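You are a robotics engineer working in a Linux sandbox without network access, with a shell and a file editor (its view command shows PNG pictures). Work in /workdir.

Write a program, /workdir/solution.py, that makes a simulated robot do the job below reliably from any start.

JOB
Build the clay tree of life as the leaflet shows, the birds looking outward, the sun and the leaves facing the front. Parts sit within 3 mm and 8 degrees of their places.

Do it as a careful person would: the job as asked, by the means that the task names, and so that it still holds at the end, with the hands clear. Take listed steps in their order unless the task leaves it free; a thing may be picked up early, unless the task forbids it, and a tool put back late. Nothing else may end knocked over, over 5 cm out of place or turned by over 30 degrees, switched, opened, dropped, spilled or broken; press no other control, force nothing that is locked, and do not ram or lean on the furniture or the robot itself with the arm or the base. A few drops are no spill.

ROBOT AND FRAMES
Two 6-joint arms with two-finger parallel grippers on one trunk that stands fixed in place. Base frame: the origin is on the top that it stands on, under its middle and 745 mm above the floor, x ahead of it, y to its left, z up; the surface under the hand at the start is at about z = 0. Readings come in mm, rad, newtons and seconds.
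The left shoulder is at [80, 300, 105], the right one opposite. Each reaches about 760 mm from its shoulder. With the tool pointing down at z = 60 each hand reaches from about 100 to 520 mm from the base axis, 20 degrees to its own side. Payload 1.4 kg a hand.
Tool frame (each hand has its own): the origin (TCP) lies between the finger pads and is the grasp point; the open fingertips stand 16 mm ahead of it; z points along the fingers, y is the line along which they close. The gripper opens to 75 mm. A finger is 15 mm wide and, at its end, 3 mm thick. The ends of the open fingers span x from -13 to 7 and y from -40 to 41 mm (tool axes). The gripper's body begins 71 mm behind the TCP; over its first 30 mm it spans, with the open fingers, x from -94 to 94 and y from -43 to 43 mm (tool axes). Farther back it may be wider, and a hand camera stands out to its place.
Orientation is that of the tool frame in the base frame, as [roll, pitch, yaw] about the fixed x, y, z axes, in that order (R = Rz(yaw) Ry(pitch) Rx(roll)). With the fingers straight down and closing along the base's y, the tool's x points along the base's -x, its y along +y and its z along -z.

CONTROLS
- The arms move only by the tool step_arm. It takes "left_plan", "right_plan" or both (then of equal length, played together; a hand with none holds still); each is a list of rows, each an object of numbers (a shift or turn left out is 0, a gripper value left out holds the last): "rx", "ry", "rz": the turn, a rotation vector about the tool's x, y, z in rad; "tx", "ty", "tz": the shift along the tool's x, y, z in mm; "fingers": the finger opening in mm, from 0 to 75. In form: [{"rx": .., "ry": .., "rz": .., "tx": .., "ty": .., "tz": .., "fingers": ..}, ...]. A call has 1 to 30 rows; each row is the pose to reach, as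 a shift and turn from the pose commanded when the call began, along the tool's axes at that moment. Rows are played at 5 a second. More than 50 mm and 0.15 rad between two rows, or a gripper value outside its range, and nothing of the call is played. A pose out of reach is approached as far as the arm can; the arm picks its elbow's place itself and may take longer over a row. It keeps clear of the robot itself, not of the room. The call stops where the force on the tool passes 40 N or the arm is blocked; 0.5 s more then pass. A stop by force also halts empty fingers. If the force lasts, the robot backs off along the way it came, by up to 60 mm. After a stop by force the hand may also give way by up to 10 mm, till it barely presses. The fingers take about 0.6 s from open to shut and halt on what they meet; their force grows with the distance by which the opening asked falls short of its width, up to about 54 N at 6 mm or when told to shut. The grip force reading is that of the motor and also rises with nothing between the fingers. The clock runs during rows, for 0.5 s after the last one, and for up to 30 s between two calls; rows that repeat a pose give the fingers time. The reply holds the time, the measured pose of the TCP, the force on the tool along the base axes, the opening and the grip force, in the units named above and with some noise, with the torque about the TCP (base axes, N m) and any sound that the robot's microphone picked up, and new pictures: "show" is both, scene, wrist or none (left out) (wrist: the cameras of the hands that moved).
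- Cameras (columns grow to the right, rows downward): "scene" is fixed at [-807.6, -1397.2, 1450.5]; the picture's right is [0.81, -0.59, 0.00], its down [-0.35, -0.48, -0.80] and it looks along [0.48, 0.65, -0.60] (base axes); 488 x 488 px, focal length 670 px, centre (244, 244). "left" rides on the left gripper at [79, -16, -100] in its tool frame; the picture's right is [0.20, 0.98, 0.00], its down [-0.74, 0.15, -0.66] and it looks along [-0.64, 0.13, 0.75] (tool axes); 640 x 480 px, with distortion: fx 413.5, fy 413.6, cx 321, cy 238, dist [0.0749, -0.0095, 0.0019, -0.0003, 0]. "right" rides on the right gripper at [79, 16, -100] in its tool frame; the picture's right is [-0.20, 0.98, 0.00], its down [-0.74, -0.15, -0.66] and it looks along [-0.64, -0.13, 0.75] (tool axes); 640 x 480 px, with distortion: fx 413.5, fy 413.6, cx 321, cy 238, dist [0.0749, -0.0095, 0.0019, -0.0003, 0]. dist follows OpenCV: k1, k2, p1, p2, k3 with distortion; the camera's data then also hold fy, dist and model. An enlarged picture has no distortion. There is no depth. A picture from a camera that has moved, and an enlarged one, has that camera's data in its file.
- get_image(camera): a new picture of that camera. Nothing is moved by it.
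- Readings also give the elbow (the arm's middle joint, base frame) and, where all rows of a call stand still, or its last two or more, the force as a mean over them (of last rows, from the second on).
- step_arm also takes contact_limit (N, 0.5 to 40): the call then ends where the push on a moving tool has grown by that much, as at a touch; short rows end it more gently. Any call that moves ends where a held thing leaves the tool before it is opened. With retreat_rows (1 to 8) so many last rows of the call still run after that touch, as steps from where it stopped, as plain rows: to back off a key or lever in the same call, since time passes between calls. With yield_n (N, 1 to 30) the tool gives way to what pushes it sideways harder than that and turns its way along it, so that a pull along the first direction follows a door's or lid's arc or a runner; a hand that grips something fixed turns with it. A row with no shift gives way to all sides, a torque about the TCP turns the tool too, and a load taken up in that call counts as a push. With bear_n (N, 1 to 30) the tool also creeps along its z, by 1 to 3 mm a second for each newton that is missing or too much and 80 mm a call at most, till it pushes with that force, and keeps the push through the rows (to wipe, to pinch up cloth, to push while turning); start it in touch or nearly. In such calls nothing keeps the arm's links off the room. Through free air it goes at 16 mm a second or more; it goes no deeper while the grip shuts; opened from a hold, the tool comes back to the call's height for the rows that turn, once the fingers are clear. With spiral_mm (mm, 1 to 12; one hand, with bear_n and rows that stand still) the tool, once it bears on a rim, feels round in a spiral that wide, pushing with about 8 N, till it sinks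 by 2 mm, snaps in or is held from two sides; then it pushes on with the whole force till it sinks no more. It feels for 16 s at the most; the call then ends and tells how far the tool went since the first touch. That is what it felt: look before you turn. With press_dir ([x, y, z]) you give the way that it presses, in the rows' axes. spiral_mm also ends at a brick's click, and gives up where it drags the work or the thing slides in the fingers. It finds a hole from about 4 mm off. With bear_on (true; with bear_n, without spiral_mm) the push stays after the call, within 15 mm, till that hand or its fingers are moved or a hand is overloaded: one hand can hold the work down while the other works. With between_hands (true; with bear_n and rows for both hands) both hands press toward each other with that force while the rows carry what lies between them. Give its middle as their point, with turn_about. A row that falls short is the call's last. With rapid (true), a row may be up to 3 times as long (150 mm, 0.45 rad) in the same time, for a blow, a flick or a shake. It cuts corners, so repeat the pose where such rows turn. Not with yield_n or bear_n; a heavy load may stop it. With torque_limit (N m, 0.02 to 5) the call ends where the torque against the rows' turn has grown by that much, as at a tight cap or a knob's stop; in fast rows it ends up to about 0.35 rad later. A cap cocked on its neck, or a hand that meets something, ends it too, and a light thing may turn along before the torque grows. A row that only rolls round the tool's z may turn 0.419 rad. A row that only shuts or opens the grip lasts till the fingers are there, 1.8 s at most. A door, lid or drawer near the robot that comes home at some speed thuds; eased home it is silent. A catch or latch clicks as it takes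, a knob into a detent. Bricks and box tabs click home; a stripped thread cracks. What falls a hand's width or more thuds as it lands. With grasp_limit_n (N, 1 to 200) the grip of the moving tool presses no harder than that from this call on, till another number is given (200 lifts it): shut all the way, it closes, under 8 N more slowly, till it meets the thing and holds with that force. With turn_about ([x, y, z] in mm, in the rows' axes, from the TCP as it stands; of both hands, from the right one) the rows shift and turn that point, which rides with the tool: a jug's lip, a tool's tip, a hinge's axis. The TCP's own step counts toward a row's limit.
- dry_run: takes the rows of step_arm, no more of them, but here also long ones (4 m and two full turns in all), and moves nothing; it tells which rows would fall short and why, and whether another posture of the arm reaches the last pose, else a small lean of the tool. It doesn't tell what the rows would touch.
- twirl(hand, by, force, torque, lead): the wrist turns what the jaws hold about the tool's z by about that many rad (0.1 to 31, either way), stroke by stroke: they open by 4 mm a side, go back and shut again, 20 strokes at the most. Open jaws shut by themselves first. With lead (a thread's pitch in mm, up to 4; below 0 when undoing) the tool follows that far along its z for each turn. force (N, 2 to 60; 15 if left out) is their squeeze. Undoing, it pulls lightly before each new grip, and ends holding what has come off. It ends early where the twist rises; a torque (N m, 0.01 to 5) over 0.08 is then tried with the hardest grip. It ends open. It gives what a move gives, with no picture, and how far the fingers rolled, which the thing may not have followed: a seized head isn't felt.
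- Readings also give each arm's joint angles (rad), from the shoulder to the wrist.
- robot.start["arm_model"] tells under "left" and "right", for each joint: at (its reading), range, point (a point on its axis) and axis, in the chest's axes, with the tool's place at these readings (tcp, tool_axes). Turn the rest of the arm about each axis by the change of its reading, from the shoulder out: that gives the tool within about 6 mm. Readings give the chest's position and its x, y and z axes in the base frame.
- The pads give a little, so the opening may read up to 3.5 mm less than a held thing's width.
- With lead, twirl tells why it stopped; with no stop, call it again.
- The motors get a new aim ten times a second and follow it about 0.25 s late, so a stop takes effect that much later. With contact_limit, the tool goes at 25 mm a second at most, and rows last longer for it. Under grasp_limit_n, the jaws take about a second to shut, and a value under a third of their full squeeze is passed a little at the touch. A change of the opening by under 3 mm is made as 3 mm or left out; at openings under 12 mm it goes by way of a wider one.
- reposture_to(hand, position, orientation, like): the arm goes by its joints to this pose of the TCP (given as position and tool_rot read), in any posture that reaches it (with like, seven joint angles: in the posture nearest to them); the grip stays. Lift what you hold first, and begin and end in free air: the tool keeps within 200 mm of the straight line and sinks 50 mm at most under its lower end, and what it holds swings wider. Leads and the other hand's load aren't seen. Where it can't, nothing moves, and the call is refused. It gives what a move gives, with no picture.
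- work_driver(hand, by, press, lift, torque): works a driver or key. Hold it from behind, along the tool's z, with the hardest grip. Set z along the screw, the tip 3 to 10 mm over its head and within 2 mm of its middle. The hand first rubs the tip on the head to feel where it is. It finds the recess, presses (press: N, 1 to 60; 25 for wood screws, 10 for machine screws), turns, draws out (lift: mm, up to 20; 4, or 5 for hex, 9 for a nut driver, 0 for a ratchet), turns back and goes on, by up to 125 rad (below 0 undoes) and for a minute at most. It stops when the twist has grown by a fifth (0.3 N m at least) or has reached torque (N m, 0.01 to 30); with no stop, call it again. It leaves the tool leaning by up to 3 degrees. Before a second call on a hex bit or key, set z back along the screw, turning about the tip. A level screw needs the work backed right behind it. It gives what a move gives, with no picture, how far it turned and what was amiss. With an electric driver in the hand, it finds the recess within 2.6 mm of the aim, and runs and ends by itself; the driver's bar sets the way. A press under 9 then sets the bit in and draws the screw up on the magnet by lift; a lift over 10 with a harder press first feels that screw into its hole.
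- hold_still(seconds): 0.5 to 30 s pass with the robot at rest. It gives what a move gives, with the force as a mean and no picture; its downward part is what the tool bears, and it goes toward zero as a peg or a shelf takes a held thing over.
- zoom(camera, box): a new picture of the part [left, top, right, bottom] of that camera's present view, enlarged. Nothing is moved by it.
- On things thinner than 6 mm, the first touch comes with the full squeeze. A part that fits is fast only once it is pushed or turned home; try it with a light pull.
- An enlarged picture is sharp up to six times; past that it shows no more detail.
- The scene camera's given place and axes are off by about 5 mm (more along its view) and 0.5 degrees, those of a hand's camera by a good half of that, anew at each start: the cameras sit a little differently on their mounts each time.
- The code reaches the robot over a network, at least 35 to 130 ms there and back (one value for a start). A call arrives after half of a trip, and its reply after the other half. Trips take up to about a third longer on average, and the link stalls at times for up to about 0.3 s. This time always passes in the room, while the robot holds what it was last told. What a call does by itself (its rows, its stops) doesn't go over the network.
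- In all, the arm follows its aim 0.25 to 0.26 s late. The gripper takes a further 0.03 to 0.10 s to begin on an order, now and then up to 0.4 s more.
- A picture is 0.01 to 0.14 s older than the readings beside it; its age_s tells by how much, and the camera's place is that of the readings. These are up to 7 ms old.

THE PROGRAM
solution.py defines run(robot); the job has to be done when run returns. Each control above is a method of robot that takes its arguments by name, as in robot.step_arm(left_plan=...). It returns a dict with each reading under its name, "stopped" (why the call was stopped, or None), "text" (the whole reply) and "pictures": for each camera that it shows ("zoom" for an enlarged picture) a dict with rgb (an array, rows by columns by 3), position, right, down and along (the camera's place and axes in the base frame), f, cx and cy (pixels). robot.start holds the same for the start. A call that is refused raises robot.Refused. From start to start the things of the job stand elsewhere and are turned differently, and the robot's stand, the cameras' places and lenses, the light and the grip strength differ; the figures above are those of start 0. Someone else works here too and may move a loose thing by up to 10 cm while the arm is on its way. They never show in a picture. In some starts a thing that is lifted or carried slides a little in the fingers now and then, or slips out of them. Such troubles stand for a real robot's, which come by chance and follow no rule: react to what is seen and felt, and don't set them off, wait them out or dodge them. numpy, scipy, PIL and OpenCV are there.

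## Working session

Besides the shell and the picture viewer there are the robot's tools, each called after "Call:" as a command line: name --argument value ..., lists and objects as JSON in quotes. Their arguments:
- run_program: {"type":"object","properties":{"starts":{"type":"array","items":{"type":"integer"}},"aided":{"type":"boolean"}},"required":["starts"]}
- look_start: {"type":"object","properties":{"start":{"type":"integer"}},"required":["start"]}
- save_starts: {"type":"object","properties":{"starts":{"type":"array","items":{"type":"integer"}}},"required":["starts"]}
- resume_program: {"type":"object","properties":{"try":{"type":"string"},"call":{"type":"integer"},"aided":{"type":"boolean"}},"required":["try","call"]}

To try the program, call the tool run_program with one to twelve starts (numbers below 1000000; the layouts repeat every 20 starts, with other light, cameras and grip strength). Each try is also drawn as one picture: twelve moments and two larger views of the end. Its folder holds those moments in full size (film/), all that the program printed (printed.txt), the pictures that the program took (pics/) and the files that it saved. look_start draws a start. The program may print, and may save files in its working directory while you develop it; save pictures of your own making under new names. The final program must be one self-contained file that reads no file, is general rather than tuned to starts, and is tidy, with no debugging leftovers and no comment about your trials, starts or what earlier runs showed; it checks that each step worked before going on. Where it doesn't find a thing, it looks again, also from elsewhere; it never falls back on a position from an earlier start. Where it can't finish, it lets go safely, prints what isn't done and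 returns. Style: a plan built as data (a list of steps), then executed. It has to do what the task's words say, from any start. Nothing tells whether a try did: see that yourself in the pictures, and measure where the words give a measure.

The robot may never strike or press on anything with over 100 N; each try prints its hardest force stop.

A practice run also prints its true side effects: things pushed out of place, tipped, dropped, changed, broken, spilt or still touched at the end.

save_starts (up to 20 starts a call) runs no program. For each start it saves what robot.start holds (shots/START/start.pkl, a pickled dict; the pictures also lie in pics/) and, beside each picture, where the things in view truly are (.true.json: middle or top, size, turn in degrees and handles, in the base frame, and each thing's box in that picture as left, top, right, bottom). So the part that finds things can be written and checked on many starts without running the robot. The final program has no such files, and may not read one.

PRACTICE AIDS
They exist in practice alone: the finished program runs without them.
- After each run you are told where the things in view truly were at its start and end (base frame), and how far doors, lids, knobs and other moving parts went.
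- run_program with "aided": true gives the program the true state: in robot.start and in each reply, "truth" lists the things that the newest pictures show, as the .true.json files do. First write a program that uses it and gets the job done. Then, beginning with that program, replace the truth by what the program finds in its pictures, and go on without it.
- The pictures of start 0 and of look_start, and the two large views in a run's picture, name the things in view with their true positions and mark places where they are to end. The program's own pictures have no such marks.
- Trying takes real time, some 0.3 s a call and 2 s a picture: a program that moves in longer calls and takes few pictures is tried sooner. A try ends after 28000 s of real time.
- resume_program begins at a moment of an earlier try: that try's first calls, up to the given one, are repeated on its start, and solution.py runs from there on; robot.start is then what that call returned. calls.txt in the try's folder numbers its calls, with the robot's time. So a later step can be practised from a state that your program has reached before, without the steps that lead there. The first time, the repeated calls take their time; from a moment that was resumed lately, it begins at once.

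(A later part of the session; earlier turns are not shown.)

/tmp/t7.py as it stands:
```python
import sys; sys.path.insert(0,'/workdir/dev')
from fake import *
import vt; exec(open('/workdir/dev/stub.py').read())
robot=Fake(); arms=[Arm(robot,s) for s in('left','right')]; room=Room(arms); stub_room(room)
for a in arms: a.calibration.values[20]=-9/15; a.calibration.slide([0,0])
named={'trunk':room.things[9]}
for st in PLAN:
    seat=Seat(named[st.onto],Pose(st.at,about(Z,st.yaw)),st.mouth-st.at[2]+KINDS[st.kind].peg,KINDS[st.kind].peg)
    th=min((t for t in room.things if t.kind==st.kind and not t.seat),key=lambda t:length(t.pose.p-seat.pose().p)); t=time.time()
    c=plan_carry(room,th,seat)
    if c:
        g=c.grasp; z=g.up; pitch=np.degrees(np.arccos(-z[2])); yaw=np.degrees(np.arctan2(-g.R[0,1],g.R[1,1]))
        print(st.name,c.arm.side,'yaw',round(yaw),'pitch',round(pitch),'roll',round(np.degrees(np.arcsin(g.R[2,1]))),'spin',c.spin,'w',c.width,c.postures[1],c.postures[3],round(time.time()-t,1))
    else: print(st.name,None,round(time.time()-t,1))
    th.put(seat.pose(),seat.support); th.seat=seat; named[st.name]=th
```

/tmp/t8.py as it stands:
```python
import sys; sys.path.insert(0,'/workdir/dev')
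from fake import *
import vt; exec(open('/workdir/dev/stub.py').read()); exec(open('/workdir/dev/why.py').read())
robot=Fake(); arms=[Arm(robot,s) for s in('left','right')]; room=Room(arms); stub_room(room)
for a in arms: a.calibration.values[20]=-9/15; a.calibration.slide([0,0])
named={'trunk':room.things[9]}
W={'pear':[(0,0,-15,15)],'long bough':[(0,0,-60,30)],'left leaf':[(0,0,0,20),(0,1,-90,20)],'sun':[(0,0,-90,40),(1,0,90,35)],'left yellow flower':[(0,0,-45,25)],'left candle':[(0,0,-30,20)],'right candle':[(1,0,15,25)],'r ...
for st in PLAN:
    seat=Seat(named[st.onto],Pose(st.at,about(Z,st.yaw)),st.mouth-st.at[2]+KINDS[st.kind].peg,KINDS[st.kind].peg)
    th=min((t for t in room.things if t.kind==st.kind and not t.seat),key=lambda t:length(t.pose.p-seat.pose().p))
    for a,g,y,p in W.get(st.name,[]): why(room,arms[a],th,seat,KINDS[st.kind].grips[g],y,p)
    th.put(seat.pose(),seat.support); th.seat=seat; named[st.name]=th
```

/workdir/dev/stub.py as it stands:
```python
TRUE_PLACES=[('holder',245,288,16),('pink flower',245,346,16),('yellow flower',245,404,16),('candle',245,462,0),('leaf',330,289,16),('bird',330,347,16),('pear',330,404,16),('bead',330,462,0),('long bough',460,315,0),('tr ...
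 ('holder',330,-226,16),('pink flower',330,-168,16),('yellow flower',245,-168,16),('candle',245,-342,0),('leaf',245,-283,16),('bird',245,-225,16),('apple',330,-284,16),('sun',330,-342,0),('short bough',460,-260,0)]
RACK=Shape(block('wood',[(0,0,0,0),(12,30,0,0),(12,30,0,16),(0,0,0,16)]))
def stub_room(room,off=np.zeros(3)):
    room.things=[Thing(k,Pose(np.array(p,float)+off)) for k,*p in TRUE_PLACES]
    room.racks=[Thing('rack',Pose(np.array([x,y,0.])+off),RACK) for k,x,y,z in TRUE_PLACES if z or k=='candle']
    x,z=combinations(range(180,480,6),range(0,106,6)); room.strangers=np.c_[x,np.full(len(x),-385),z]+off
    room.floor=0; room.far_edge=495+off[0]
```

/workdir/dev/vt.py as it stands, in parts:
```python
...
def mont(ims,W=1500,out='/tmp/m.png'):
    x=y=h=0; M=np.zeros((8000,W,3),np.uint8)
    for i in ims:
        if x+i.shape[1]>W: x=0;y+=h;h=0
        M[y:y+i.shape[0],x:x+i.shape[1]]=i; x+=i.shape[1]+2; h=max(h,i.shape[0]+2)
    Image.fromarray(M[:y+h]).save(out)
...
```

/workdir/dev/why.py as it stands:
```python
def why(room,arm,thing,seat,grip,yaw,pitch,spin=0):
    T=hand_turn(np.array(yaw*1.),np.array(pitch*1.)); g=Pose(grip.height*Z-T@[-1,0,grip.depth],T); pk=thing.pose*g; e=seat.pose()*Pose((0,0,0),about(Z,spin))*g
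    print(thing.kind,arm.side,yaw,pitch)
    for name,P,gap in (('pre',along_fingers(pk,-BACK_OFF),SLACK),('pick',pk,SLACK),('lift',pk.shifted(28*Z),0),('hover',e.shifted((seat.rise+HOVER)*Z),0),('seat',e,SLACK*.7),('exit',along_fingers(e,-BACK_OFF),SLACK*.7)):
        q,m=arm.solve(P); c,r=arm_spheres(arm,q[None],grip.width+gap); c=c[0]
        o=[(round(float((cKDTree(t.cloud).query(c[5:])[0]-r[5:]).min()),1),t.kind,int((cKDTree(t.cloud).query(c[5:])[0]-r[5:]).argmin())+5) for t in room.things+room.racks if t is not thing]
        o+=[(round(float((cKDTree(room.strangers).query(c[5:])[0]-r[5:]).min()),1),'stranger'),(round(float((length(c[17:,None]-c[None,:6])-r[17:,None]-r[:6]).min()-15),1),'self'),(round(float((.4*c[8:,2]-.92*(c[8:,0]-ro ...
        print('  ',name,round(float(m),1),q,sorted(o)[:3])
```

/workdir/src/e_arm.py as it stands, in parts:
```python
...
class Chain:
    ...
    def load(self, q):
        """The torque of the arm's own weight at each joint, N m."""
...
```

View /workdir/start0/pics/000_scene.png

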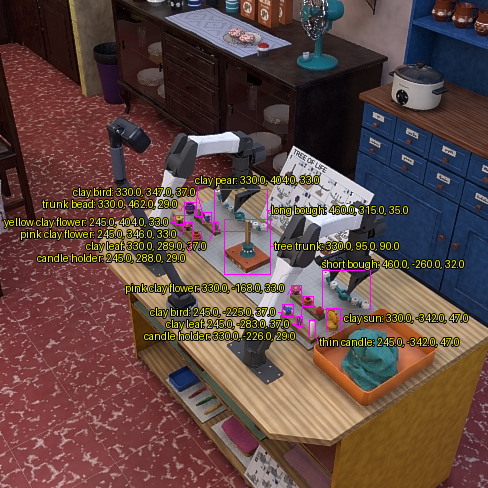

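```bash
cd /workdir && python3 /tmp/t7.py; python3 /tmp/t8.py; cat shots/0/pics/*scene*.true.json | head -60
```

```text
pear left yaw 90 pitch 35 roll 0 spin -150.0 w 24 [-0.15  0.04  2.14  0.86  2.17  1.39] [ 0.49 -0.27  2.3   0.57  1.26 -0.47] 12.3
apple right yaw -75 pitch 35 roll 0 spin 120.0 w 25.5 [0.29 0.04 2.13 0.99 2.18 1.61] [1.01 0.23 1.83 0.49 1.7  0.19] 8.7
long bough left yaw -75 pitch 50 roll 0 spin 0.0 w 37 [-0.3   0.55  1.62  1.02  0.7  -1.64] [ 0.4  -0.19  1.84  0.85  0.92 -0.69] 1.5
left leaf None 0.9
right leaf right yaw 90 pitch 25 roll 0 spin 0.0 w 9 [-0.08 -0.29  2.36  1.11  1.14 -1.66] [ 0.85  0.45  1.19  1.16  1.29 -0.67] 0.7
left pink flower left yaw -75 pitch 20 roll 0 spin 0.0 w 33 [-0.34 -0.27  2.35  1.09  1.22 -1.65] [ 0.31 -0.02  1.73  1.24  1.28 -0.97] 0.8
right pink flower right yaw 75 pitch 20 roll 0 spin 0.0 w 33 [ 0.41  0.05  2.08  0.79  1.3  -0.87] [ 0.81  0.35  1.3   1.18  1.4  -0.48] 1.0
left holder left yaw -45 pitch 20 roll 0 spin 0.0 w 24.5 [-0.01 -0.45  2.45  0.9   1.32 -0.77] [ 0.17 -0.11  1.71  1.25  1.37 -0.59] 0.8
right holder right yaw 15 pitch 20 roll 0 spin 0.0 w 24.5 [ 0.27 -0.1   2.21  0.69  1.57  0.01] [0.77 0.23 1.35 1.25 1.74 0.48] 0.9
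bead left yaw -60 pitch 20 roll 0 spin 0.0 w 41 [-0.59  0.23  1.93  1.01  1.22 -1.65] [ 0.63  0.16  1.32  1.34  1.43 -0.4 ] 1.5
short bough right yaw -75 pitch 40 roll 0 spin 180.0 w 37 [0.3  0.55 1.56 1.07 2.27 1.62] [ 0.83  0.61  0.76  1.34  1.   -0.87] 1.9
sun None 0.1
left yellow flower left yaw -15 pitch 45 roll 0 spin -60.0 w 33 [-0.91 -0.5   2.61  0.67  0.86 -1.03] [ 0.27 -0.16  1.75  1.09  0.92 -0.88] 4.8
right yellow flower right yaw 90 pitch 35 roll 0 spin 0.0 w 33 [ 0.36 -0.31  2.43  0.77  1.   -1.14] [ 0.81  0.39  1.07  1.21  1.16 -0.66] 1.9
left bird left yaw 96 pitch 32 roll 10 spin 0.0 w 22 [-0.    0.24  1.89  1.24  2.08  1.68] [ 0.27 -0.15  1.59  1.33  1.14 -1.16] 0.2
right bird left yaw -87 pitch 31 roll 5 spin 0.0 w 22 [ 1.23  0.84  1.    0.77  1.5  -0.29] [ 0.78  0.27  1.14  1.27  1.29 -0.69] 0.4
left candle left yaw -15 pitch 50 roll 0 spin 0.0 w 14 [-1.13 -0.24  2.42  0.75  0.72 -1.3 ] [ 0.18 -0.58  2.12  0.72  1.51 -0.05] 4.5
right candle right yaw -60 pitch 50 roll 0 spin 150.0 w 14 [ 0.32 -0.56  2.61  0.85  2.42  1.26] [ 0.5   0.01  1.64  0.97  0.83 -0.87] 3.3
pear left -15 15
   pre 0.0 [-0.4  -0.03  1.97  0.99  1.41 -0.65] [(24.2, 'bird', 18), (31.6, 'bead', 27), (49.8, 'rack', 27)]
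   pick 0.0 [-0.37  0.04  2.08  0.8   1.42 -0.62] [(-0.5, 'bird', 78), (3.5, 'rack', 27), (7.4, 'rack', 24)]
   lift 0.0 [-0.37  0.02  2.    0.91  1.42 -0.62] [(14.8, 'bird', 20), (27.8, 'bead', 27), (31.5, 'rack', 28)]
   hover 0.0 [0.61 0.   1.99 0.9  1.66 0.34] [(-9.2, 'trunk', 156), (53.5, 'floor'), (100.3, 'self')]
   seat 0.0 [0.61 0.03 2.08 0.79 1.66 0.34] [(-9.2, 'trunk', 156), (25.5, 'floor'), (92.9, 'long bough', 139)]
   exit 0.0 [ 0.62 -0.05  1.97  0.98  1.66  0.35] [(-6.7, 'trunk', 142), (71.8, 'floor'), (95.0, 'self')]
long bough left -60 30
   pre 0.0 [-0.21  0.35  1.64  0.98  1.07 -1.22] [(35.2, 'far'), (44.2, 'floor'), (56.3, 'bead', 180)]
   pick 0.0 [-0.15  0.41  1.72  0.8   1.09 -1.15] [(2.7, 'floor'), (7.5, 'far'), (36.5, 'bead', 180)]
   lift 0.0 [-0.15  0.38  1.65  0.91  1.09 -1.15] [(25.1, 'far'), (30.7, 'floor'), (55.2, 'bead', 180)]
   hover 0.0 [ 0.58 -0.01  1.55  1.12  1.35 -0.41] [(20.2, 'trunk', 27), (118.4, 'self'), (131.0, 'apple', 28)]
   seat 0.0 [ 0.58 -0.03  2.03  0.66  1.35 -0.41] [(-11.5, 'trunk', 163), (26.0, 'apple', 24), (46.5, 'pear', 28)]
   exit 0.0 [ 0.54 -0.12  1.95  0.84  1.33 -0.44] [(14.9, 'trunk', 101), (55.7, 'pear', 28), (70.2, 'apple', 22)]
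leaf left 0 20
   pre 0.0 [ 0.05 -0.23  2.16  0.86  1.59  0.04] [(2.3, 'long bough', 106), (25.3, 'bird', 21), (49.4, 'rack', 28)]
   pick 0.0 [ 0.04 -0.12  2.25  0.66  1.59  0.04] [(-11.2, 'long bough', 166), (2.5, 'bird', 95), (4.1, 'rack', 28)]
   lift 0.0 [ 0.04 -0.15  2.17  0.78  1.59  0.04] [(5.1, 'long bough', 148), (16.9, 'bird', 27), (31.9, 'rack', 27)]
   hover 0.0 [ 0.53 -0.    1.76  1.08  1.75  0.51] [(22.3, 'trunk', 138), (30.9, 'long bough', 27), (63.8, 'pear', 28)]
   seat 0.0 [ 0.53 -0.    1.87  0.97  1.75  0.51] [(7.6, 'long bough', 27), (9.5, 'trunk', 166), (40.5, 'pear', 28)]
   exit 0.0 [ 0.56 -0.05  1.74  1.15  1.75  0.53] [(22.6, 'trunk', 108), (45.1, 'long bough', 27), (75.0, 'pear', 28)]
leaf left -90 20
   pre 0.0 [-0.09  0.01  1.91  1.25  1.22 -1.66] [(16.8, 'long bough', 100), (29.9, 'bird', 28), (54.6, 'rack', 27)]
   pick 0.0 [-0.02  0.03  2.07  1.05  1.22 -1.6 ] [(-0.1, 'long bough', 128), (9.8, 'rack', 27), (24.6, 'bird', 97)]
   lift 0.0 [-0.02  0.01  1.98  1.16  1.22 -1.6 ] [(-4.7, 'long bough', 99), (29.1, 'bird', 28), (37.4, 'rack', 28)]
   hover 0.0 [ 0.45  0.07  1.66  1.26  1.26 -1.09] [(10.2, 'trunk', 100), (37.3, 'long bough', 28), (69.3, 'pear', 28)]
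   seat 0.0 [ 0.45  0.06  1.77  1.15  1.26 -1.09] [(4.4, 'trunk', 113), (9.5, 'long bough', 28), (42.8, 'pear', 26)]
   exit 0.0 [ 0.4   0.05  1.61  1.34  1.25 -1.15] [(33.7, 'trunk', 86), (48.3, 'long bough', 28), (88.4, 'pear', 26)]
sun left -90 40
   pre 61.3 [ 1.1   1.04  0.59  0.87  1.28 -0.37] [(26.5, 'rack', 27), (26.5, 'rack', 27), (30.2, 'bird', 84)]
   pick 78.9 [ 1.13  1.11  0.59  0.81  1.29 -0.35] [(2.9, 'rack', 55), (4.6, 'floor'), (6.3, 'rack', 83)]
   lift 90.4 [ 1.13  1.07  0.59  0.86  1.3  -0.35] [(21.0, 'rack', 27), (21.2, 'rack', 27), (23.4, 'bird', 112)]
   hover 0.0 [ 0.45  0.07  1.38  1.34  0.95 -1.01] [(44.2, 'trunk', 27), (62.1, 'short bough', 27), (84.2, 'bead', 28)]
   seat 0.0 [ 0.45  0.03  1.56  1.2   0.95 -1.01] [(13.9, 'trunk', 28), (30.2, 'short bough', 27), (52.2, 'bead', 27)]
   exit 0.0 [ 0.35  0.05  1.38  1.43  0.92 -1.12] [(53.3, 'trunk', 27), (63.0, 'short bough', 28), (90.0, 'bead', 27)]
sun right 90 35
   pre 20.3 [-0.45  0.2   1.76  1.48  1.03 -2.  ] [(-3.6, 'stranger'), (59.5, 'candle', 21), (68.4, 'floor')]
   pick 0.6 [-0.36  0.18  1.94  1.27  1.   -2.  ] [(-6.2, 'stranger'), (25.5, 'rack', 20), (29.8, 'floor')]
   lift 0.6 [-0.36  0.15  1.86  1.38  1.   -2.  ] [(12.0, 'stranger'), (48.6, 'rack', 27), (57.8, 'floor')]
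   hover 10.8 [ 0.89  0.74  0.39  1.48  1.2  -0.58] [(47.0, 'trunk', 27), (64.9, 'short bough', 27), (86.8, 'bead', 27)]
   seat 0.0 [ 0.89  0.57  0.84  1.23  1.2  -0.58] [(13.7, 'trunk', 28), (29.8, 'short bough', 28), (51.8, 'bead', 28)]
   exit 0.0 [ 0.85  0.58  0.64  1.43  1.18 -0.62] [(54.7, 'trunk', 28), (65.6, 'short bough', 28), (91.9, 'bead', 27)]
yellow flower left -45 25
   pre 0.0 [-0.76 -0.26  2.18  1.21  1.13 -1.55] [(12.5, 'candle', 97), (47.7, 'rack', 27), (47.9, 'rack', 27)]
   pick 0.0 [-0.67 -0.23  2.33  0.98  1.14 -1.44] [(7.3, 'rack', 27), (9.0, 'rack', 22), (10.0, 'candle', 137)]
   lift 0.0 [-0.67 -0.26  2.24  1.1   1.14 -1.44] [(24.8, 'candle', 137), (32.3, 'rack', 27), (35.2, 'rack', 27)]
   hover 0.0 [ 0.49 -0.04  1.54  1.22  1.45 -0.27] [(-1.2, 'sun', 60), (25.6, 'short bough', 27), (34.1, 'trunk', 18)]
   seat 0.0 [ 0.49 -0.07  1.68  1.11  1.45 -0.27] [(-5.7, 'sun', 118), (10.1, 'short bough', 55), (14.2, 'trunk', 30)]
   exit 0.0 [ 0.47 -0.09  1.52  1.29  1.44 -0.29] [(18.8, 'sun', 44), (29.8, 'short bough', 27), (55.0, 'trunk', 18)]
bird right 90 30
   pre 0.0 [ 0.02 -0.33  2.25  1.21  1.05 -1.55] [(6.7, 'stranger'), (40.9, 'candle', 180), (45.7, 'rack', 28)]
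   pick 0.0 [ 0.15 -0.31  2.41  0.96  1.05 -1.4 ] [(1.6, 'candle', 180), (8.6, 'rack', 28), (9.3, 'stranger')]
   lift 0.0 [ 0.15 -0.34  2.31  1.08  1.05 -1.4 ] [(11.8, 'stranger'), (18.1, 'candle', 180), (31.2, 'rack', 28)]
   hover 0.0 [ 0.75  0.37  0.99  1.4   1.2  -0.74] [(31.2, 'short bough', 27), (36.6, 'yellow flower', 17), (51.1, 'sun', 58)]
   seat 0.0 [ 0.75  0.32  1.18  1.26  1.2  -0.74] [(7.2, 'short bough', 27), (18.6, 'yellow flower', 17), (42.6, 'sun', 86)]
   exit 0.0 [ 0.7   0.33  0.98  1.47  1.18 -0.79] [(48.5, 'short bough', 28), (62.1, 'yellow flower', 18), (79.1, 'sun', 44)]
candle left -30 20
   pre 0.0 [-0.85 -0.15  2.04  1.18  1.23 -1.36] [(59.6, 'rack', 27), (64.5, 'rack', 28), (75.6, 'floor')]
   pick 0.0 [-0.78 -0.11  2.19  0.97  1.23 -1.29] [(14.5, 'rack', 27), (19.9, 'rack', 28), (30.5, 'floor')]
   lift 0.0 [-0.78 -0.13  2.09  1.09  1.23 -1.29] [(42.5, 'rack', 27), (47.6, 'rack', 28), (58.5, 'floor')]
   hover 0.0 [ 0.19 -0.09  1.59  1.31  1.46 -0.32] [(9.4, 'bird', 62), (32.7, 'short bough', 18), (44.5, 'holder', 28)]
   seat 0.0 [ 0.19 -0.12  1.72  1.21  1.46 -0.32] [(-0.6, 'bird', 106), (17.4, 'short bough', 44), (17.6, 'holder', 28)]
   exit 0.0 [ 0.17 -0.12  1.54  1.4   1.45 -0.34] [(16.7, 'bird', 30), (47.1, 'short bough', 18), (63.4, 'holder', 27)]
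candle right 15 25
   pre 0.0 [-0.39 -0.61  2.35  1.04  1.31 -0.6 ] [(5.0, 'self'), (10.0, 'stranger'), (58.2, 'rack', 28)]
   pick 0.0 [-0.31 -0.53  2.49  0.81  1.34 -0.53] [(-9.6, 'self'), (-1.0, 'stranger'), (14.6, 'rack', 28)]
   lift 0.0 [-0.31 -0.54  2.39  0.92  1.34 -0.53] [(0.9, 'self'), (16.9, 'stranger'), (42.5, 'rack', 28)]
   hover 0.0 [0.78 0.19 1.3  1.26 1.78 0.48] [(11.6, 'bird', 79), (34.3, 'short bough', 25), (44.5, 'holder', 28)]
   seat 0.0 [0.78 0.17 1.45 1.15 1.78 0.48] [(0.5, 'bird', 121), (17.6, 'holder', 28), (21.6, 'short bough', 63)]
   exit 0.0 [0.82 0.15 1.28 1.33 1.79 0.51] [(16.1, 'bird', 29), (45.9, 'short bough', 19), (62.2, 'holder', 27)]
{"time_s": 0.0, "things": [{"name": "tree trunk", "centre": [330.0, 95.0, 90.0], "size": [130.0, 105.0, 162.0], "yaw": -90.0, "tilt": 0, "foot_top_z": [9.0, 171.0], "box": [224, 219, 270, 274]}, {"name": "long bough", "centre": [460.0, 315.0, 35.0], "size": [321.0, 37.0, 52.0], "yaw": -90.0, "tilt": 0, "foot_top_z": [9.0, 61.0], "box": [214, 189, 267, 231]}, {"name": "trunk bead", "centre": [330.0, 462.0, 29.0], "size": [38.0, 38.0, 40.0], "yaw": -90.0, "tilt": 0, "foot_top_z": [9.0, 49.0], "box": [184, 202, 196, 215]}, {"name": "short bough", "centre": [460.0, -260.0, 32.0], "size": [213.0, 37.0, 46.0], "yaw": -90.0, "tilt": 0, "foot_top_z": [9.0, 55.0], "box": [322, 270, 370, 309]}, {"name": "clay sun", "centre": [330.0, -342.0, 47.0], "size": [58.0, 37.0, 76.0], "yaw": -90.0, "tilt": 0, "foot_top_z": [9.0, 85.0], "box": [326, 308, 340, 331]}, {"name": "clay leaf", "centre": [330.0, 289.0, 37.0], "size": [22.0, 14.0, 52.0], "yaw": -90.0, "tilt": 0, "foot_top_z": [11.0, 63.0], "box": [213, 222, 218, 231]}, {"name": "pink clay flower", "centre": [245.0, 346.0, 33.0], "size": [32.0, 32.0, 43.0], "yaw": -90.0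, "tilt": 0, "foot_top_z": [11.0, 54.0], "box": [183, 222, 192, 231]}, {"name": "candle holder", "centre": [245.0, 288.0, 29.0], "size": [34.0, 34.0, 36.0], "yaw": -90.0, "tilt": 0, "foot_top_z": [11.0, 47.0], "box": [192, 231, 201, 239]}, {"name": "yellow clay flower", "centre": [245.0, 404.0, 33.0], "size": [32.0, 32.0, 43.0], "yaw": -90.0, "tilt": 0, "foot_top_z": [11.0, 54.0], "box": [175, 215, 184, 224]}, {"name": "clay bird", "centre": [330.0, 347.0, 37.0], "size": [54.0, 21.0, 52.0], "yaw": -90.0, "tilt": 0, "foot_top_z": [11.0, 63.0], "box": [202, 212, 211, 223]}, {"name": "clay leaf", "centre": [245.0, -283.0, 37.0], "size": [22.0, 14.0, 52.0], "yaw": -90.0, "tilt": 0, "foot_top_z": [11.0, 63.0], "box": [296, 316, 302, 326]}, {"name": "pink clay flower", "centre": [330.0, -168.0, 33.0], "size": [32.0, 32.0, 43.0], "yaw": -90.0, "tilt": 0, "foot_top_z": [11.0, 54.0], "box": [291, 285, 301, 295]}, {"name": "candle holder", "centre": [330.0, -226.0, 29.0], "size": [34.0, 34.0, 36.0], "yaw": -90.0, "tilt": 0, "foot_top_z": [11.0, 47.0], "box": [302, 296, 313, 306]}, {"name": "clay bird", "centre": [245.0, -225.0, 37.0], "size": [54.0, 21.0, 52.0], "yaw": -90.0, "tilt": 0, "foot_top_z": [11.0, 63.0], "box": [282, 304, 293, 316]}, {"name": "thin candle", "centre": [245.0, -342.0, 47.0], "size": [14.0, 14.0, 76.0], "yaw": -90.0, "tilt": 0, "foot_top_z": [9.0, 85.0], "box": [309, 320, 315, 337]}, {"name": "clay pear", "centre": [330.0, 404.0, 33.0], "size": [24.0, 24.0, 44.0], "yaw": -90.0, "tilt": 0, "foot_top_z": [11.0, 55.0], "box": [195, 209, 201, 216]}]}
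```

```bash
cd /workdir && cat dev/show.py dev/poses.py && python3 -c "
import pickle
L=pickle.load(open('runs/007_start17/log.pkl','rb'))
print([(i,e.get('tag')) for i,e in enumerate(L)][:120])
" ; ls /tmp/views_* ; ls runs/007_start17 runs/007_start17/pics | head -30
```

```text
import sys,pickle,numpy as np,cv2
from PIL import Image
# show.py run cols scale tagprefix...
L=pickle.load(open(f'/workdir/runs/{sys.argv[1]}/log.pkl','rb')); cols=int(sys.argv[2]); sc=float(sys.argv[3]); ims=[]
for t in sys.argv[4:]:
    for i,e in enumerate(L):
        if e['tag']==t or str(i)==t:
            for c,p in e['pictures'].items():
                im=p['rgb']
                if im.shape[1]!=488: im=im[::-1,::-1]
                im=cv2.resize(np.ascontiguousarray(im),None,fx=sc,fy=sc,interpolation=cv2.INTER_AREA if sc<1 else cv2.INTER_CUBIC)
                cv2.putText(im,f"{i} {e['tag']}",(3,14),0,.5,(255,255,0),1); ims.append(im)
w=max(i.shape[1] for i in ims); h=max(i.shape[0] for i in ims)
M=np.zeros((h*((len(ims)+cols-1)//cols),w*cols,3),np.uint8)
for k,i in enumerate(ims): M[k//cols*h:k//cols*h+i.shape[0],k%cols*w:k%cols*w+i.shape[1]]=i
Image.fromarray(M).save('/tmp/m.png')
# camera poses (grid world) for the close-up pictures of a run -> /tmp/views_RUN.pkl
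from grid import *
import sys
np.set_printoptions(precision=2,suppress=True,linewidth=190)
run=sys.argv[1]; last=int(sys.argv[2]) if len(sys.argv)>2 else 10**6
L=pickle.load(open(f'../runs/{run}/log.pkl','rb'))[:last]; K={h:Kin(L[0]['arm_model'][h]) for h in('left','right')}
from kcal import grav
V=[]; OFF=eval(sys.argv[3])
for h in K:
    k=K[h]; d=[]
    for i,e in enumerate(L):
        if not(e['tag'].startswith('wide') and h in e['pictures']): continue
        c=e['pictures'][h]
        try: o=fit(c,20)
        except Exception: o=None
        p,R=pose(e,h); q=k.ik(p,R,np.array(e[h+'_joint angles'])[J])[0]
        ok=o is not None and o[2]>500 and o[3]>.45
        d.append(dict(i=i,q=q,ok=ok,o=o,g=grav(k,q),s=np.clip((e['cmd'][h]-q)/.005,-1,1),mp=R.T@(c['position']-p),mR=R.T@camR(c)))
    if not d: continue
    mp=np.mean([e['mp'] for e in d],0); mR=Rot.from_matrix([e['mR'] for e in d]).mean().as_matrix()
    def cam(x,e):
        p,R=k.fk(e['q']+(x[:6]+(x[12:18]+[0,1.2,1,10,10,0])*e['g']-np.array([3.2,1.3,.5,1.2,1.5,1.1])*e['s'])*1e-3)
        T=rotvec(x[21:24]*1e-3); O=np.array([300,300 if h=='left' else -300,100]); return O+T@(p+R@(mp+x[6:9])-O)-x[18:21],T@R@rotvec(x[9:12]*1e-3)@mR
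    def res(x,wxy):
        o=[]
        for e in d:
            if not e['ok']: continue
            c,C=cam(x,e); dp=e['o'][0]-c; dp[:2]=((dp[:2]+10)%20-10)*wxy
            o+=[dp/.7,logrot(e['o'][1]@C.T)/.003]
        return np.r_[np.concatenate(o),x/np.r_[[30]*6,[3]*3,[6]*3,[1,.5,1,3,3,1],15,15,15,20,20,20]]
    x=least_squares(res,np.zeros(24),args=(0,),loss='soft_l1').x
    z=np.mean([np.exp(2j*np.pi*(cam(x,e)[0]-e['o'][0])[:2]/20) for e in d if e['ok']],0); x[18:20]+=np.angle(z)/2/np.pi*20
    x=least_squares(res,x,args=(1,),loss='soft_l1').x; print(h,x)
    for e in d:
        c,C=cam(x,e); good=False
        if e['ok']:
            dp=e['o'][0]-c; dp[:2]=(dp[:2]+10)%20-10; dr=logrot(e['o'][1]@C.T)
            good=np.abs(dp).max()<3 and np.abs(dr).max()<.015
            if good: c=c+dp; C=e['o'][1]
        j=e['i']+1
        while j<len(L) and L[j]['tag'].startswith('zoom'):
            z=L[j]['pictures']['zoom']; V.append(dict(i=j,name=L[j]['tag'][5:],h=h,rgb=z['rgb'],f=z['f'],fy=z.get('fy',z['f']),cx=z['cx'],cy=z['cy'],p=c+OFF[h],R=C,good=good)); j+=1
    print('ungood',[v['i'] for v in V if v['h']==h and not v['good']])
pickle.dump(V,open(f'/tmp/views_{run}.pkl','wb'))
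[(0, 'start'), (1, 'sync'), (2, 'sync'), (3, 'move'), (4, 'gripref'), (5, 'grip'), (6, 'move'), (7, 'gripref'), (8, 'grip'), (9, 'move'), (10, 'wide holder'), (11, 'zoom holder'), (12, 'move'), (13, 'wide holder'), (14, 'zoom holder'), (15, 'move'), (16, 'wide holder'), (17, 'zoom holder'), (18, 'move'), (19, 'wide pink'), (20, 'zoom pink'), (21, 'move'), (22, 'wide pink'), (23, 'zoom pink'), (24, 'move'), (25, 'wide pink'), (26, 'zoom pink'), (27, 'move'), (28, 'wide yellow'), (29, 'zoom yellow'), (30, 'move'), (31, 'wide yellow'), (32, 'zoom yellow'), (33, 'move'), (34, 'wide yellow'), (35, 'zoom yellow'), (36, 'move'), (37, 'wide candle'), (38, 'zoom candle'), (39, 'move'), (40, 'wide candle'), (41, 'zoom candle'), (42, 'move'), (43, 'wide candle'), (44, 'zoom candle'), (45, 'move'), (46, 'wide leaf'), (47, 'zoom leaf'), (48, 'move'), (49, 'wide leaf'), (50, 'zoom leaf'), (51, 'move'), (52, 'wide leaf'), (53, 'zoom leaf'), (54, 'move'), (55, 'wide bird'), (56, 'zoom bird'), (57, 'move'), (58, 'wide bird'), (59, 'zoom bird'), (60, 'move'), (61, 'wide bird'), (62, 'zoom bird'), (63, 'move'), (64, 'wide pear'), (65, 'zoom pear'), (66, 'move'), (67, 'wide pear'), (68, 'zoom pear'), (69, 'move'), (70, 'wide pear'), (71, 'zoom pear'), (72, 'move'), (73, 'wide bead'), (74, 'zoom bead'), (75, 'move'), (76, 'wide bead'), (77, 'zoom bead'), (78, 'move'), (79, 'wide bead'), (80, 'zoom bead'), (81, 'move'), (82, 'wide hubL'), (83, 'zoom hubL'), (84, 'move'), (85, 'wide hubL'), (86, 'zoom hubL'), (87, 'move'), (88, 'wide endL'), (89, 'zoom endL'), (90, 'move'), (91, 'wide endL'), (92, 'zoom endL'), (93, 'move'), (94, 'wide midL'), (95, 'zoom midL'), (96, 'move'), (97, 'wide midL'), (98, 'zoom midL'), (99, 'move'), (100, 'move'), (101, 'wide base'), (102, 'zoom base'), (103, 'move'),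 (104, 'move'), (105, 'wide base'), (106, 'zoom base'), (107, 'move'), (108, 'move'), (109, 'wide post'), (110, 'zoom post'), (111, 'move'), (112, 'move'), (113, 'wide post'), (114, 'zoom post'), (115, 'move'), (116, 'move'), (117, 'wide sun'), (118, 'zoom sun'), (119, 'move')]
/tmp/views_007_start17.pkl
runs/007_start17:
calls.txt
film
film.png
log.pkl
pics
printed.txt
solution.py

runs/007_start17/pics:
000_left.json
000_left.png
000_right.json
000_right.png
000_scene.json
000_scene.png
005_left.json
005_left.png
006_zoom.json
006_zoom.png
008_left.json
008_left.png
009_zoom.json
009_zoom.png
012_left.json
012_left.png
013_zoom.json
013_zoom.png
016_left.json
016_left.png
```

View /workdir/start0/pics/000_left.png

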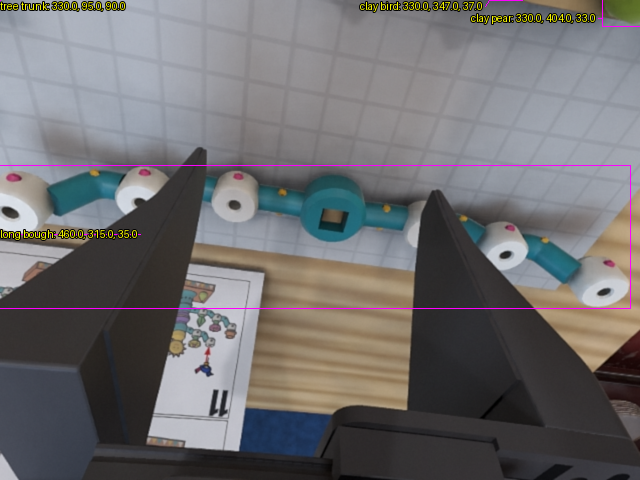

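```bash
cd /workdir && python3 dev/show.py 007_start17 4 0.6 "zoom hubL" "zoom bead" "zoom sun" "zoom candle" "zoom post" "zoom base" && python3 - <<'E'
import pickle
L=pickle.load(open('/workdir/runs/007_start17/log.pkl','rb'))
print([(i,e.get('tag')) for i,e in enumerate(L) if e['tag'].startswith('zoom')][30:])
E
```

```text
[(102, 'zoom base'), (106, 'zoom base'), (110, 'zoom post'), (114, 'zoom post'), (118, 'zoom sun'), (121, 'zoom sun'), (124, 'zoom sun'), (127, 'zoom apple'), (130, 'zoom apple'), (133, 'zoom apple'), (136, 'zoom bird'), (139, 'zoom bird'), (142, 'zoom bird'), (145, 'zoom leaf'), (148, 'zoom leaf'), (151, 'zoom leaf'), (154, 'zoom hubS'), (157, 'zoom hubS'), (160, 'zoom endS'), (163, 'zoom endS'), (167, 'zoom base'), (171, 'zoom base')]
```

View /tmp/m.png

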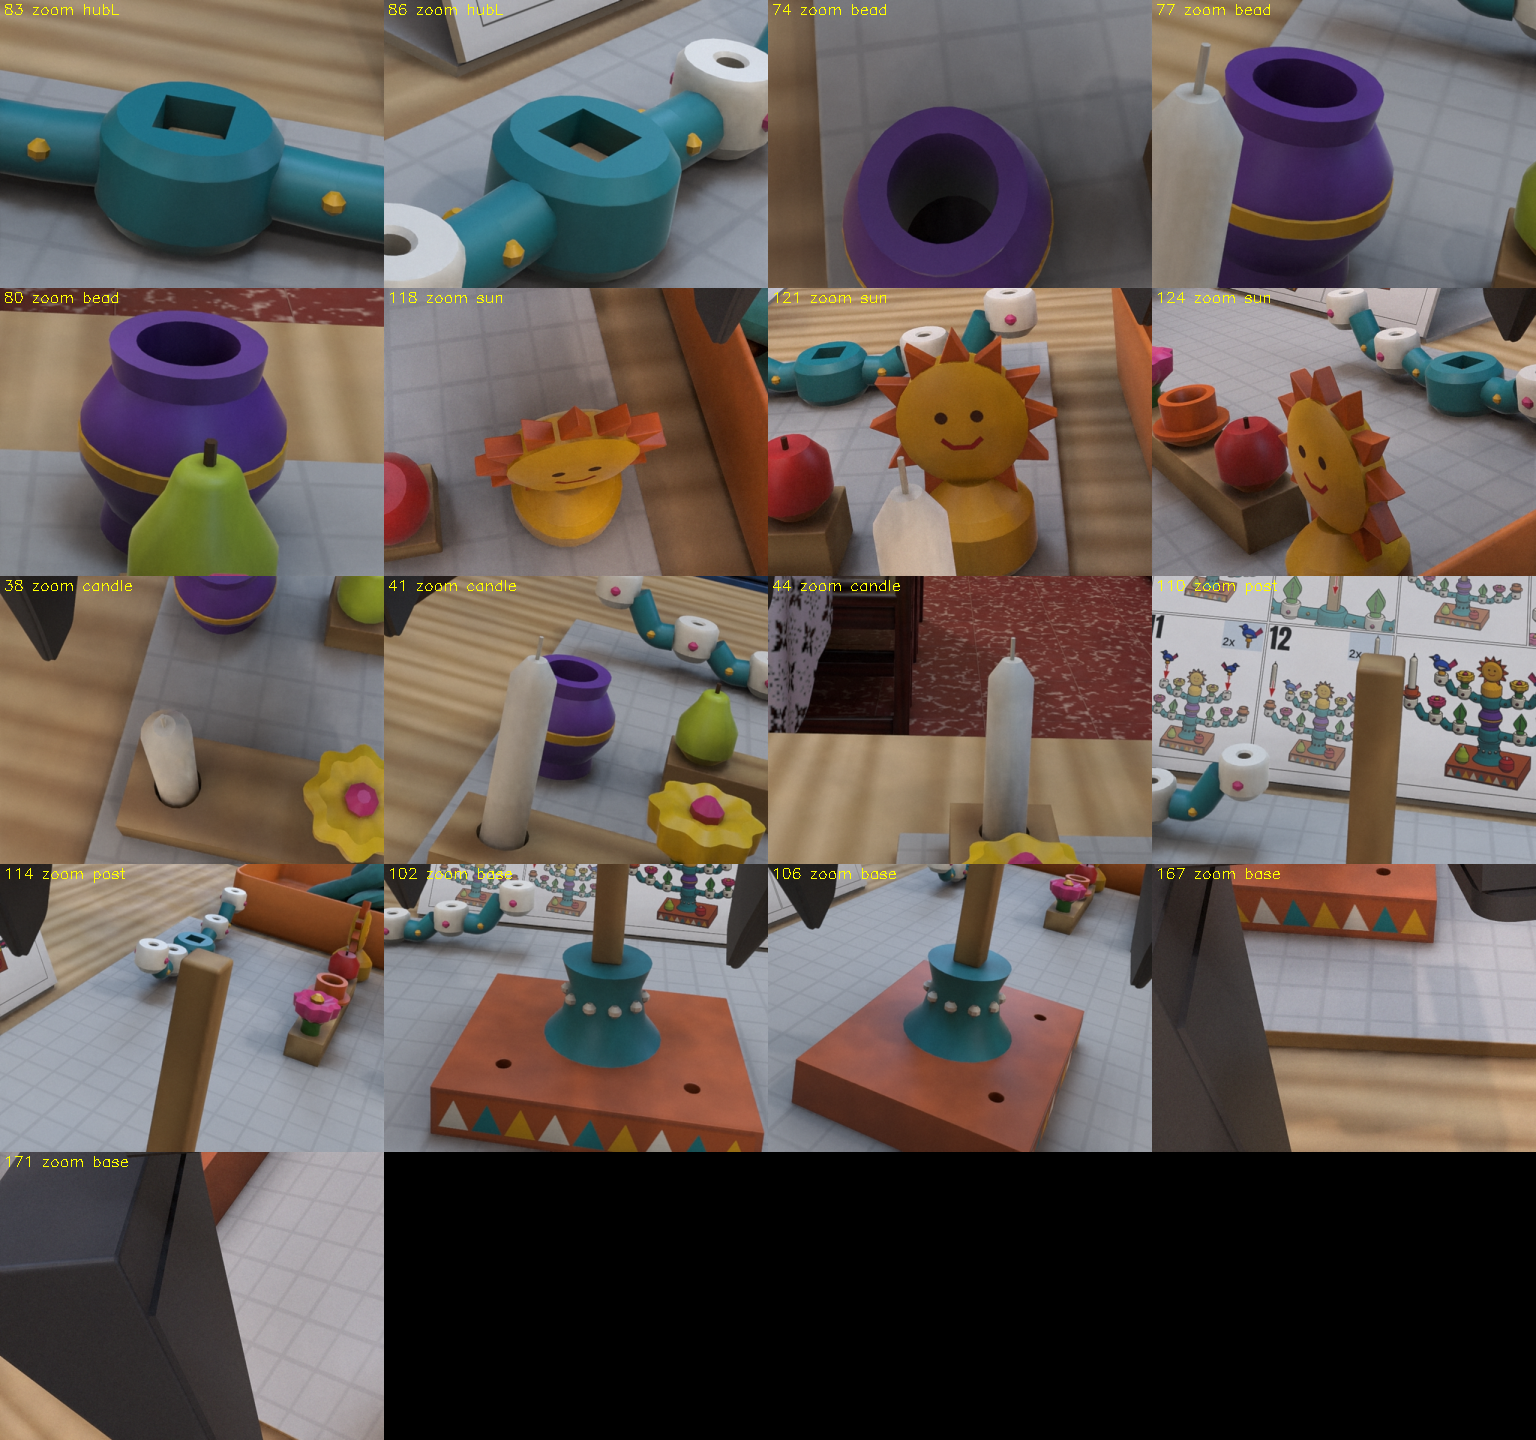

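```bash
cd /workdir && cat > /tmp/g1.py <<'E'
import sys; sys.path.insert(0,'/workdir/dev')
from vt import *
L=pickle.load(open('/workdir/runs/007_start17/log.pkl','rb'))
ims=[]
for i in (4,5,7,8):
    e=L[i]; print(i,list(e['pictures']),e['left_position'],e['left_tool_rot'],e['right_position'],e['right_tool_rot'],e['left_finger_gap'],e['right_finger_gap'])
    for c,p in e['pictures'].items(): ims.append(np.ascontiguousarray(p['rgb'][::-1,::-1]))
mont(ims,1300)
E
python3 /tmp/g1.py
```

```text
4 ['left'] [285.1, 327.5, 134.6] [2.997, 0.023, -2.449] [299.5, -279.6, 165.0] [3.127, 0.187, -3.134] 75.0 75.0
5 ['zoom'] [285.1, 327.5, 134.6] [2.997, 0.023, -2.449] [299.5, -279.6, 165.0] [3.127, 0.187, -3.134] 75.0 75.0
7 ['left'] [284.5, 332.5, 132.6] [3.12, -0.164, 2.311] [299.3, -279.6, 164.6] [3.127, 0.185, -3.134] 75.0 75.0
8 ['zoom'] [284.5, 332.5, 132.6] [3.12, -0.164, 2.311] [299.3, -279.6, 164.6] [3.127, 0.185, -3.134] 75.0 75.0
```

View /tmp/m.png

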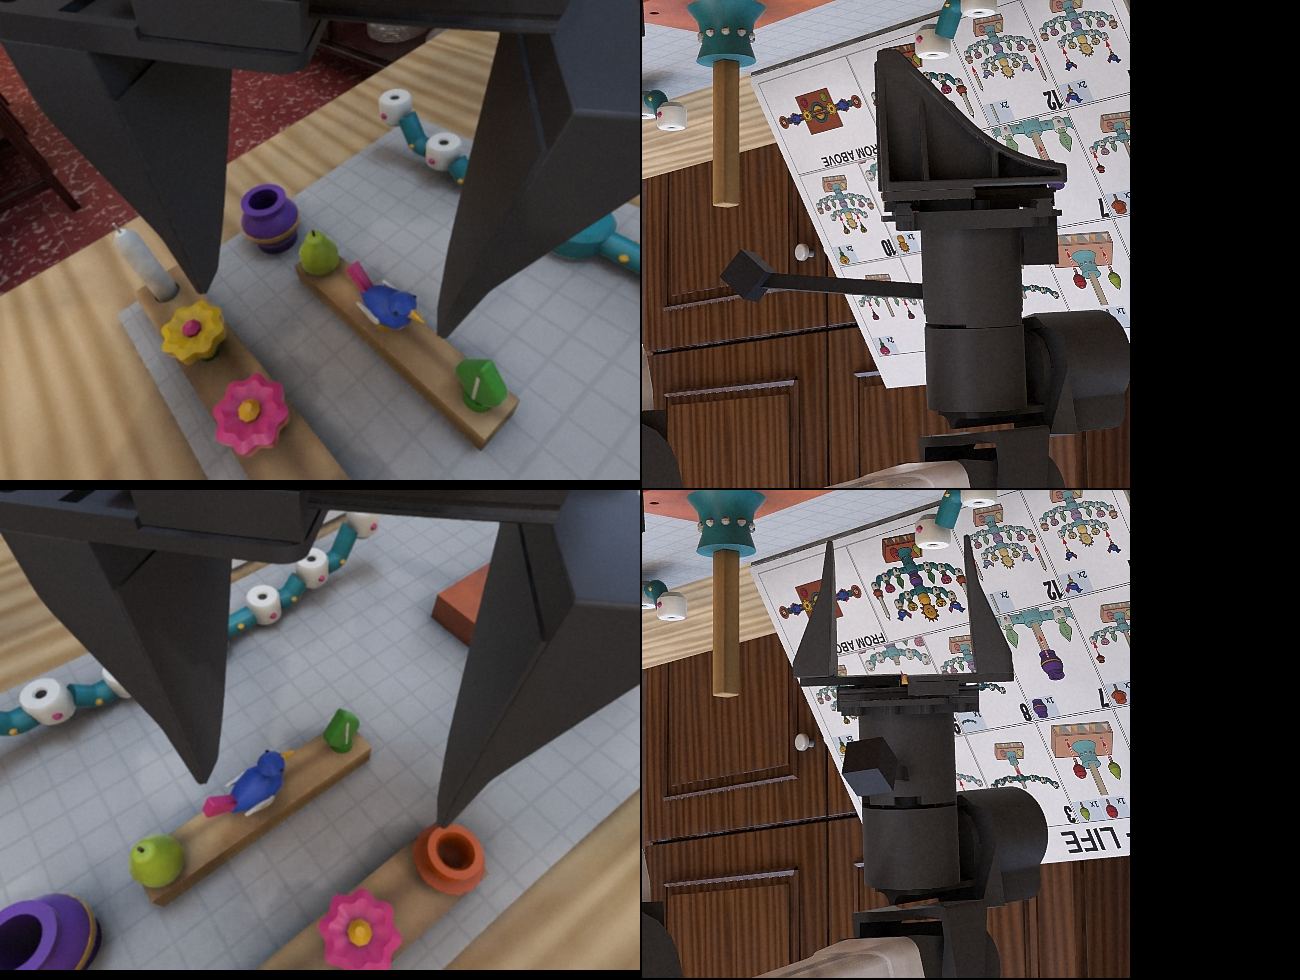

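```bash
cd /workdir && cat > /tmp/g2.py <<'E'
import sys; sys.path.insert(0,'/workdir/dev')
from vt import *
S=pickle.load(open('/workdir/runs/010_start5/survey.pkl','rb'))
ims=[]
for k in (2,5,13,16):
    im=S[k]['rgb']; im=im[120:420,60:600]
    im=(255*(im/255.)**.6).astype(np.uint8)
    ims.append(cv2.resize(np.ascontiguousarray(im[::-1,::-1]),None,fx=1.4,fy=1.4,interpolation=cv2.INTER_CUBIC))
mont(ims,1520)
E
python3 /tmp/g2.py
```

```text
(no output)
```

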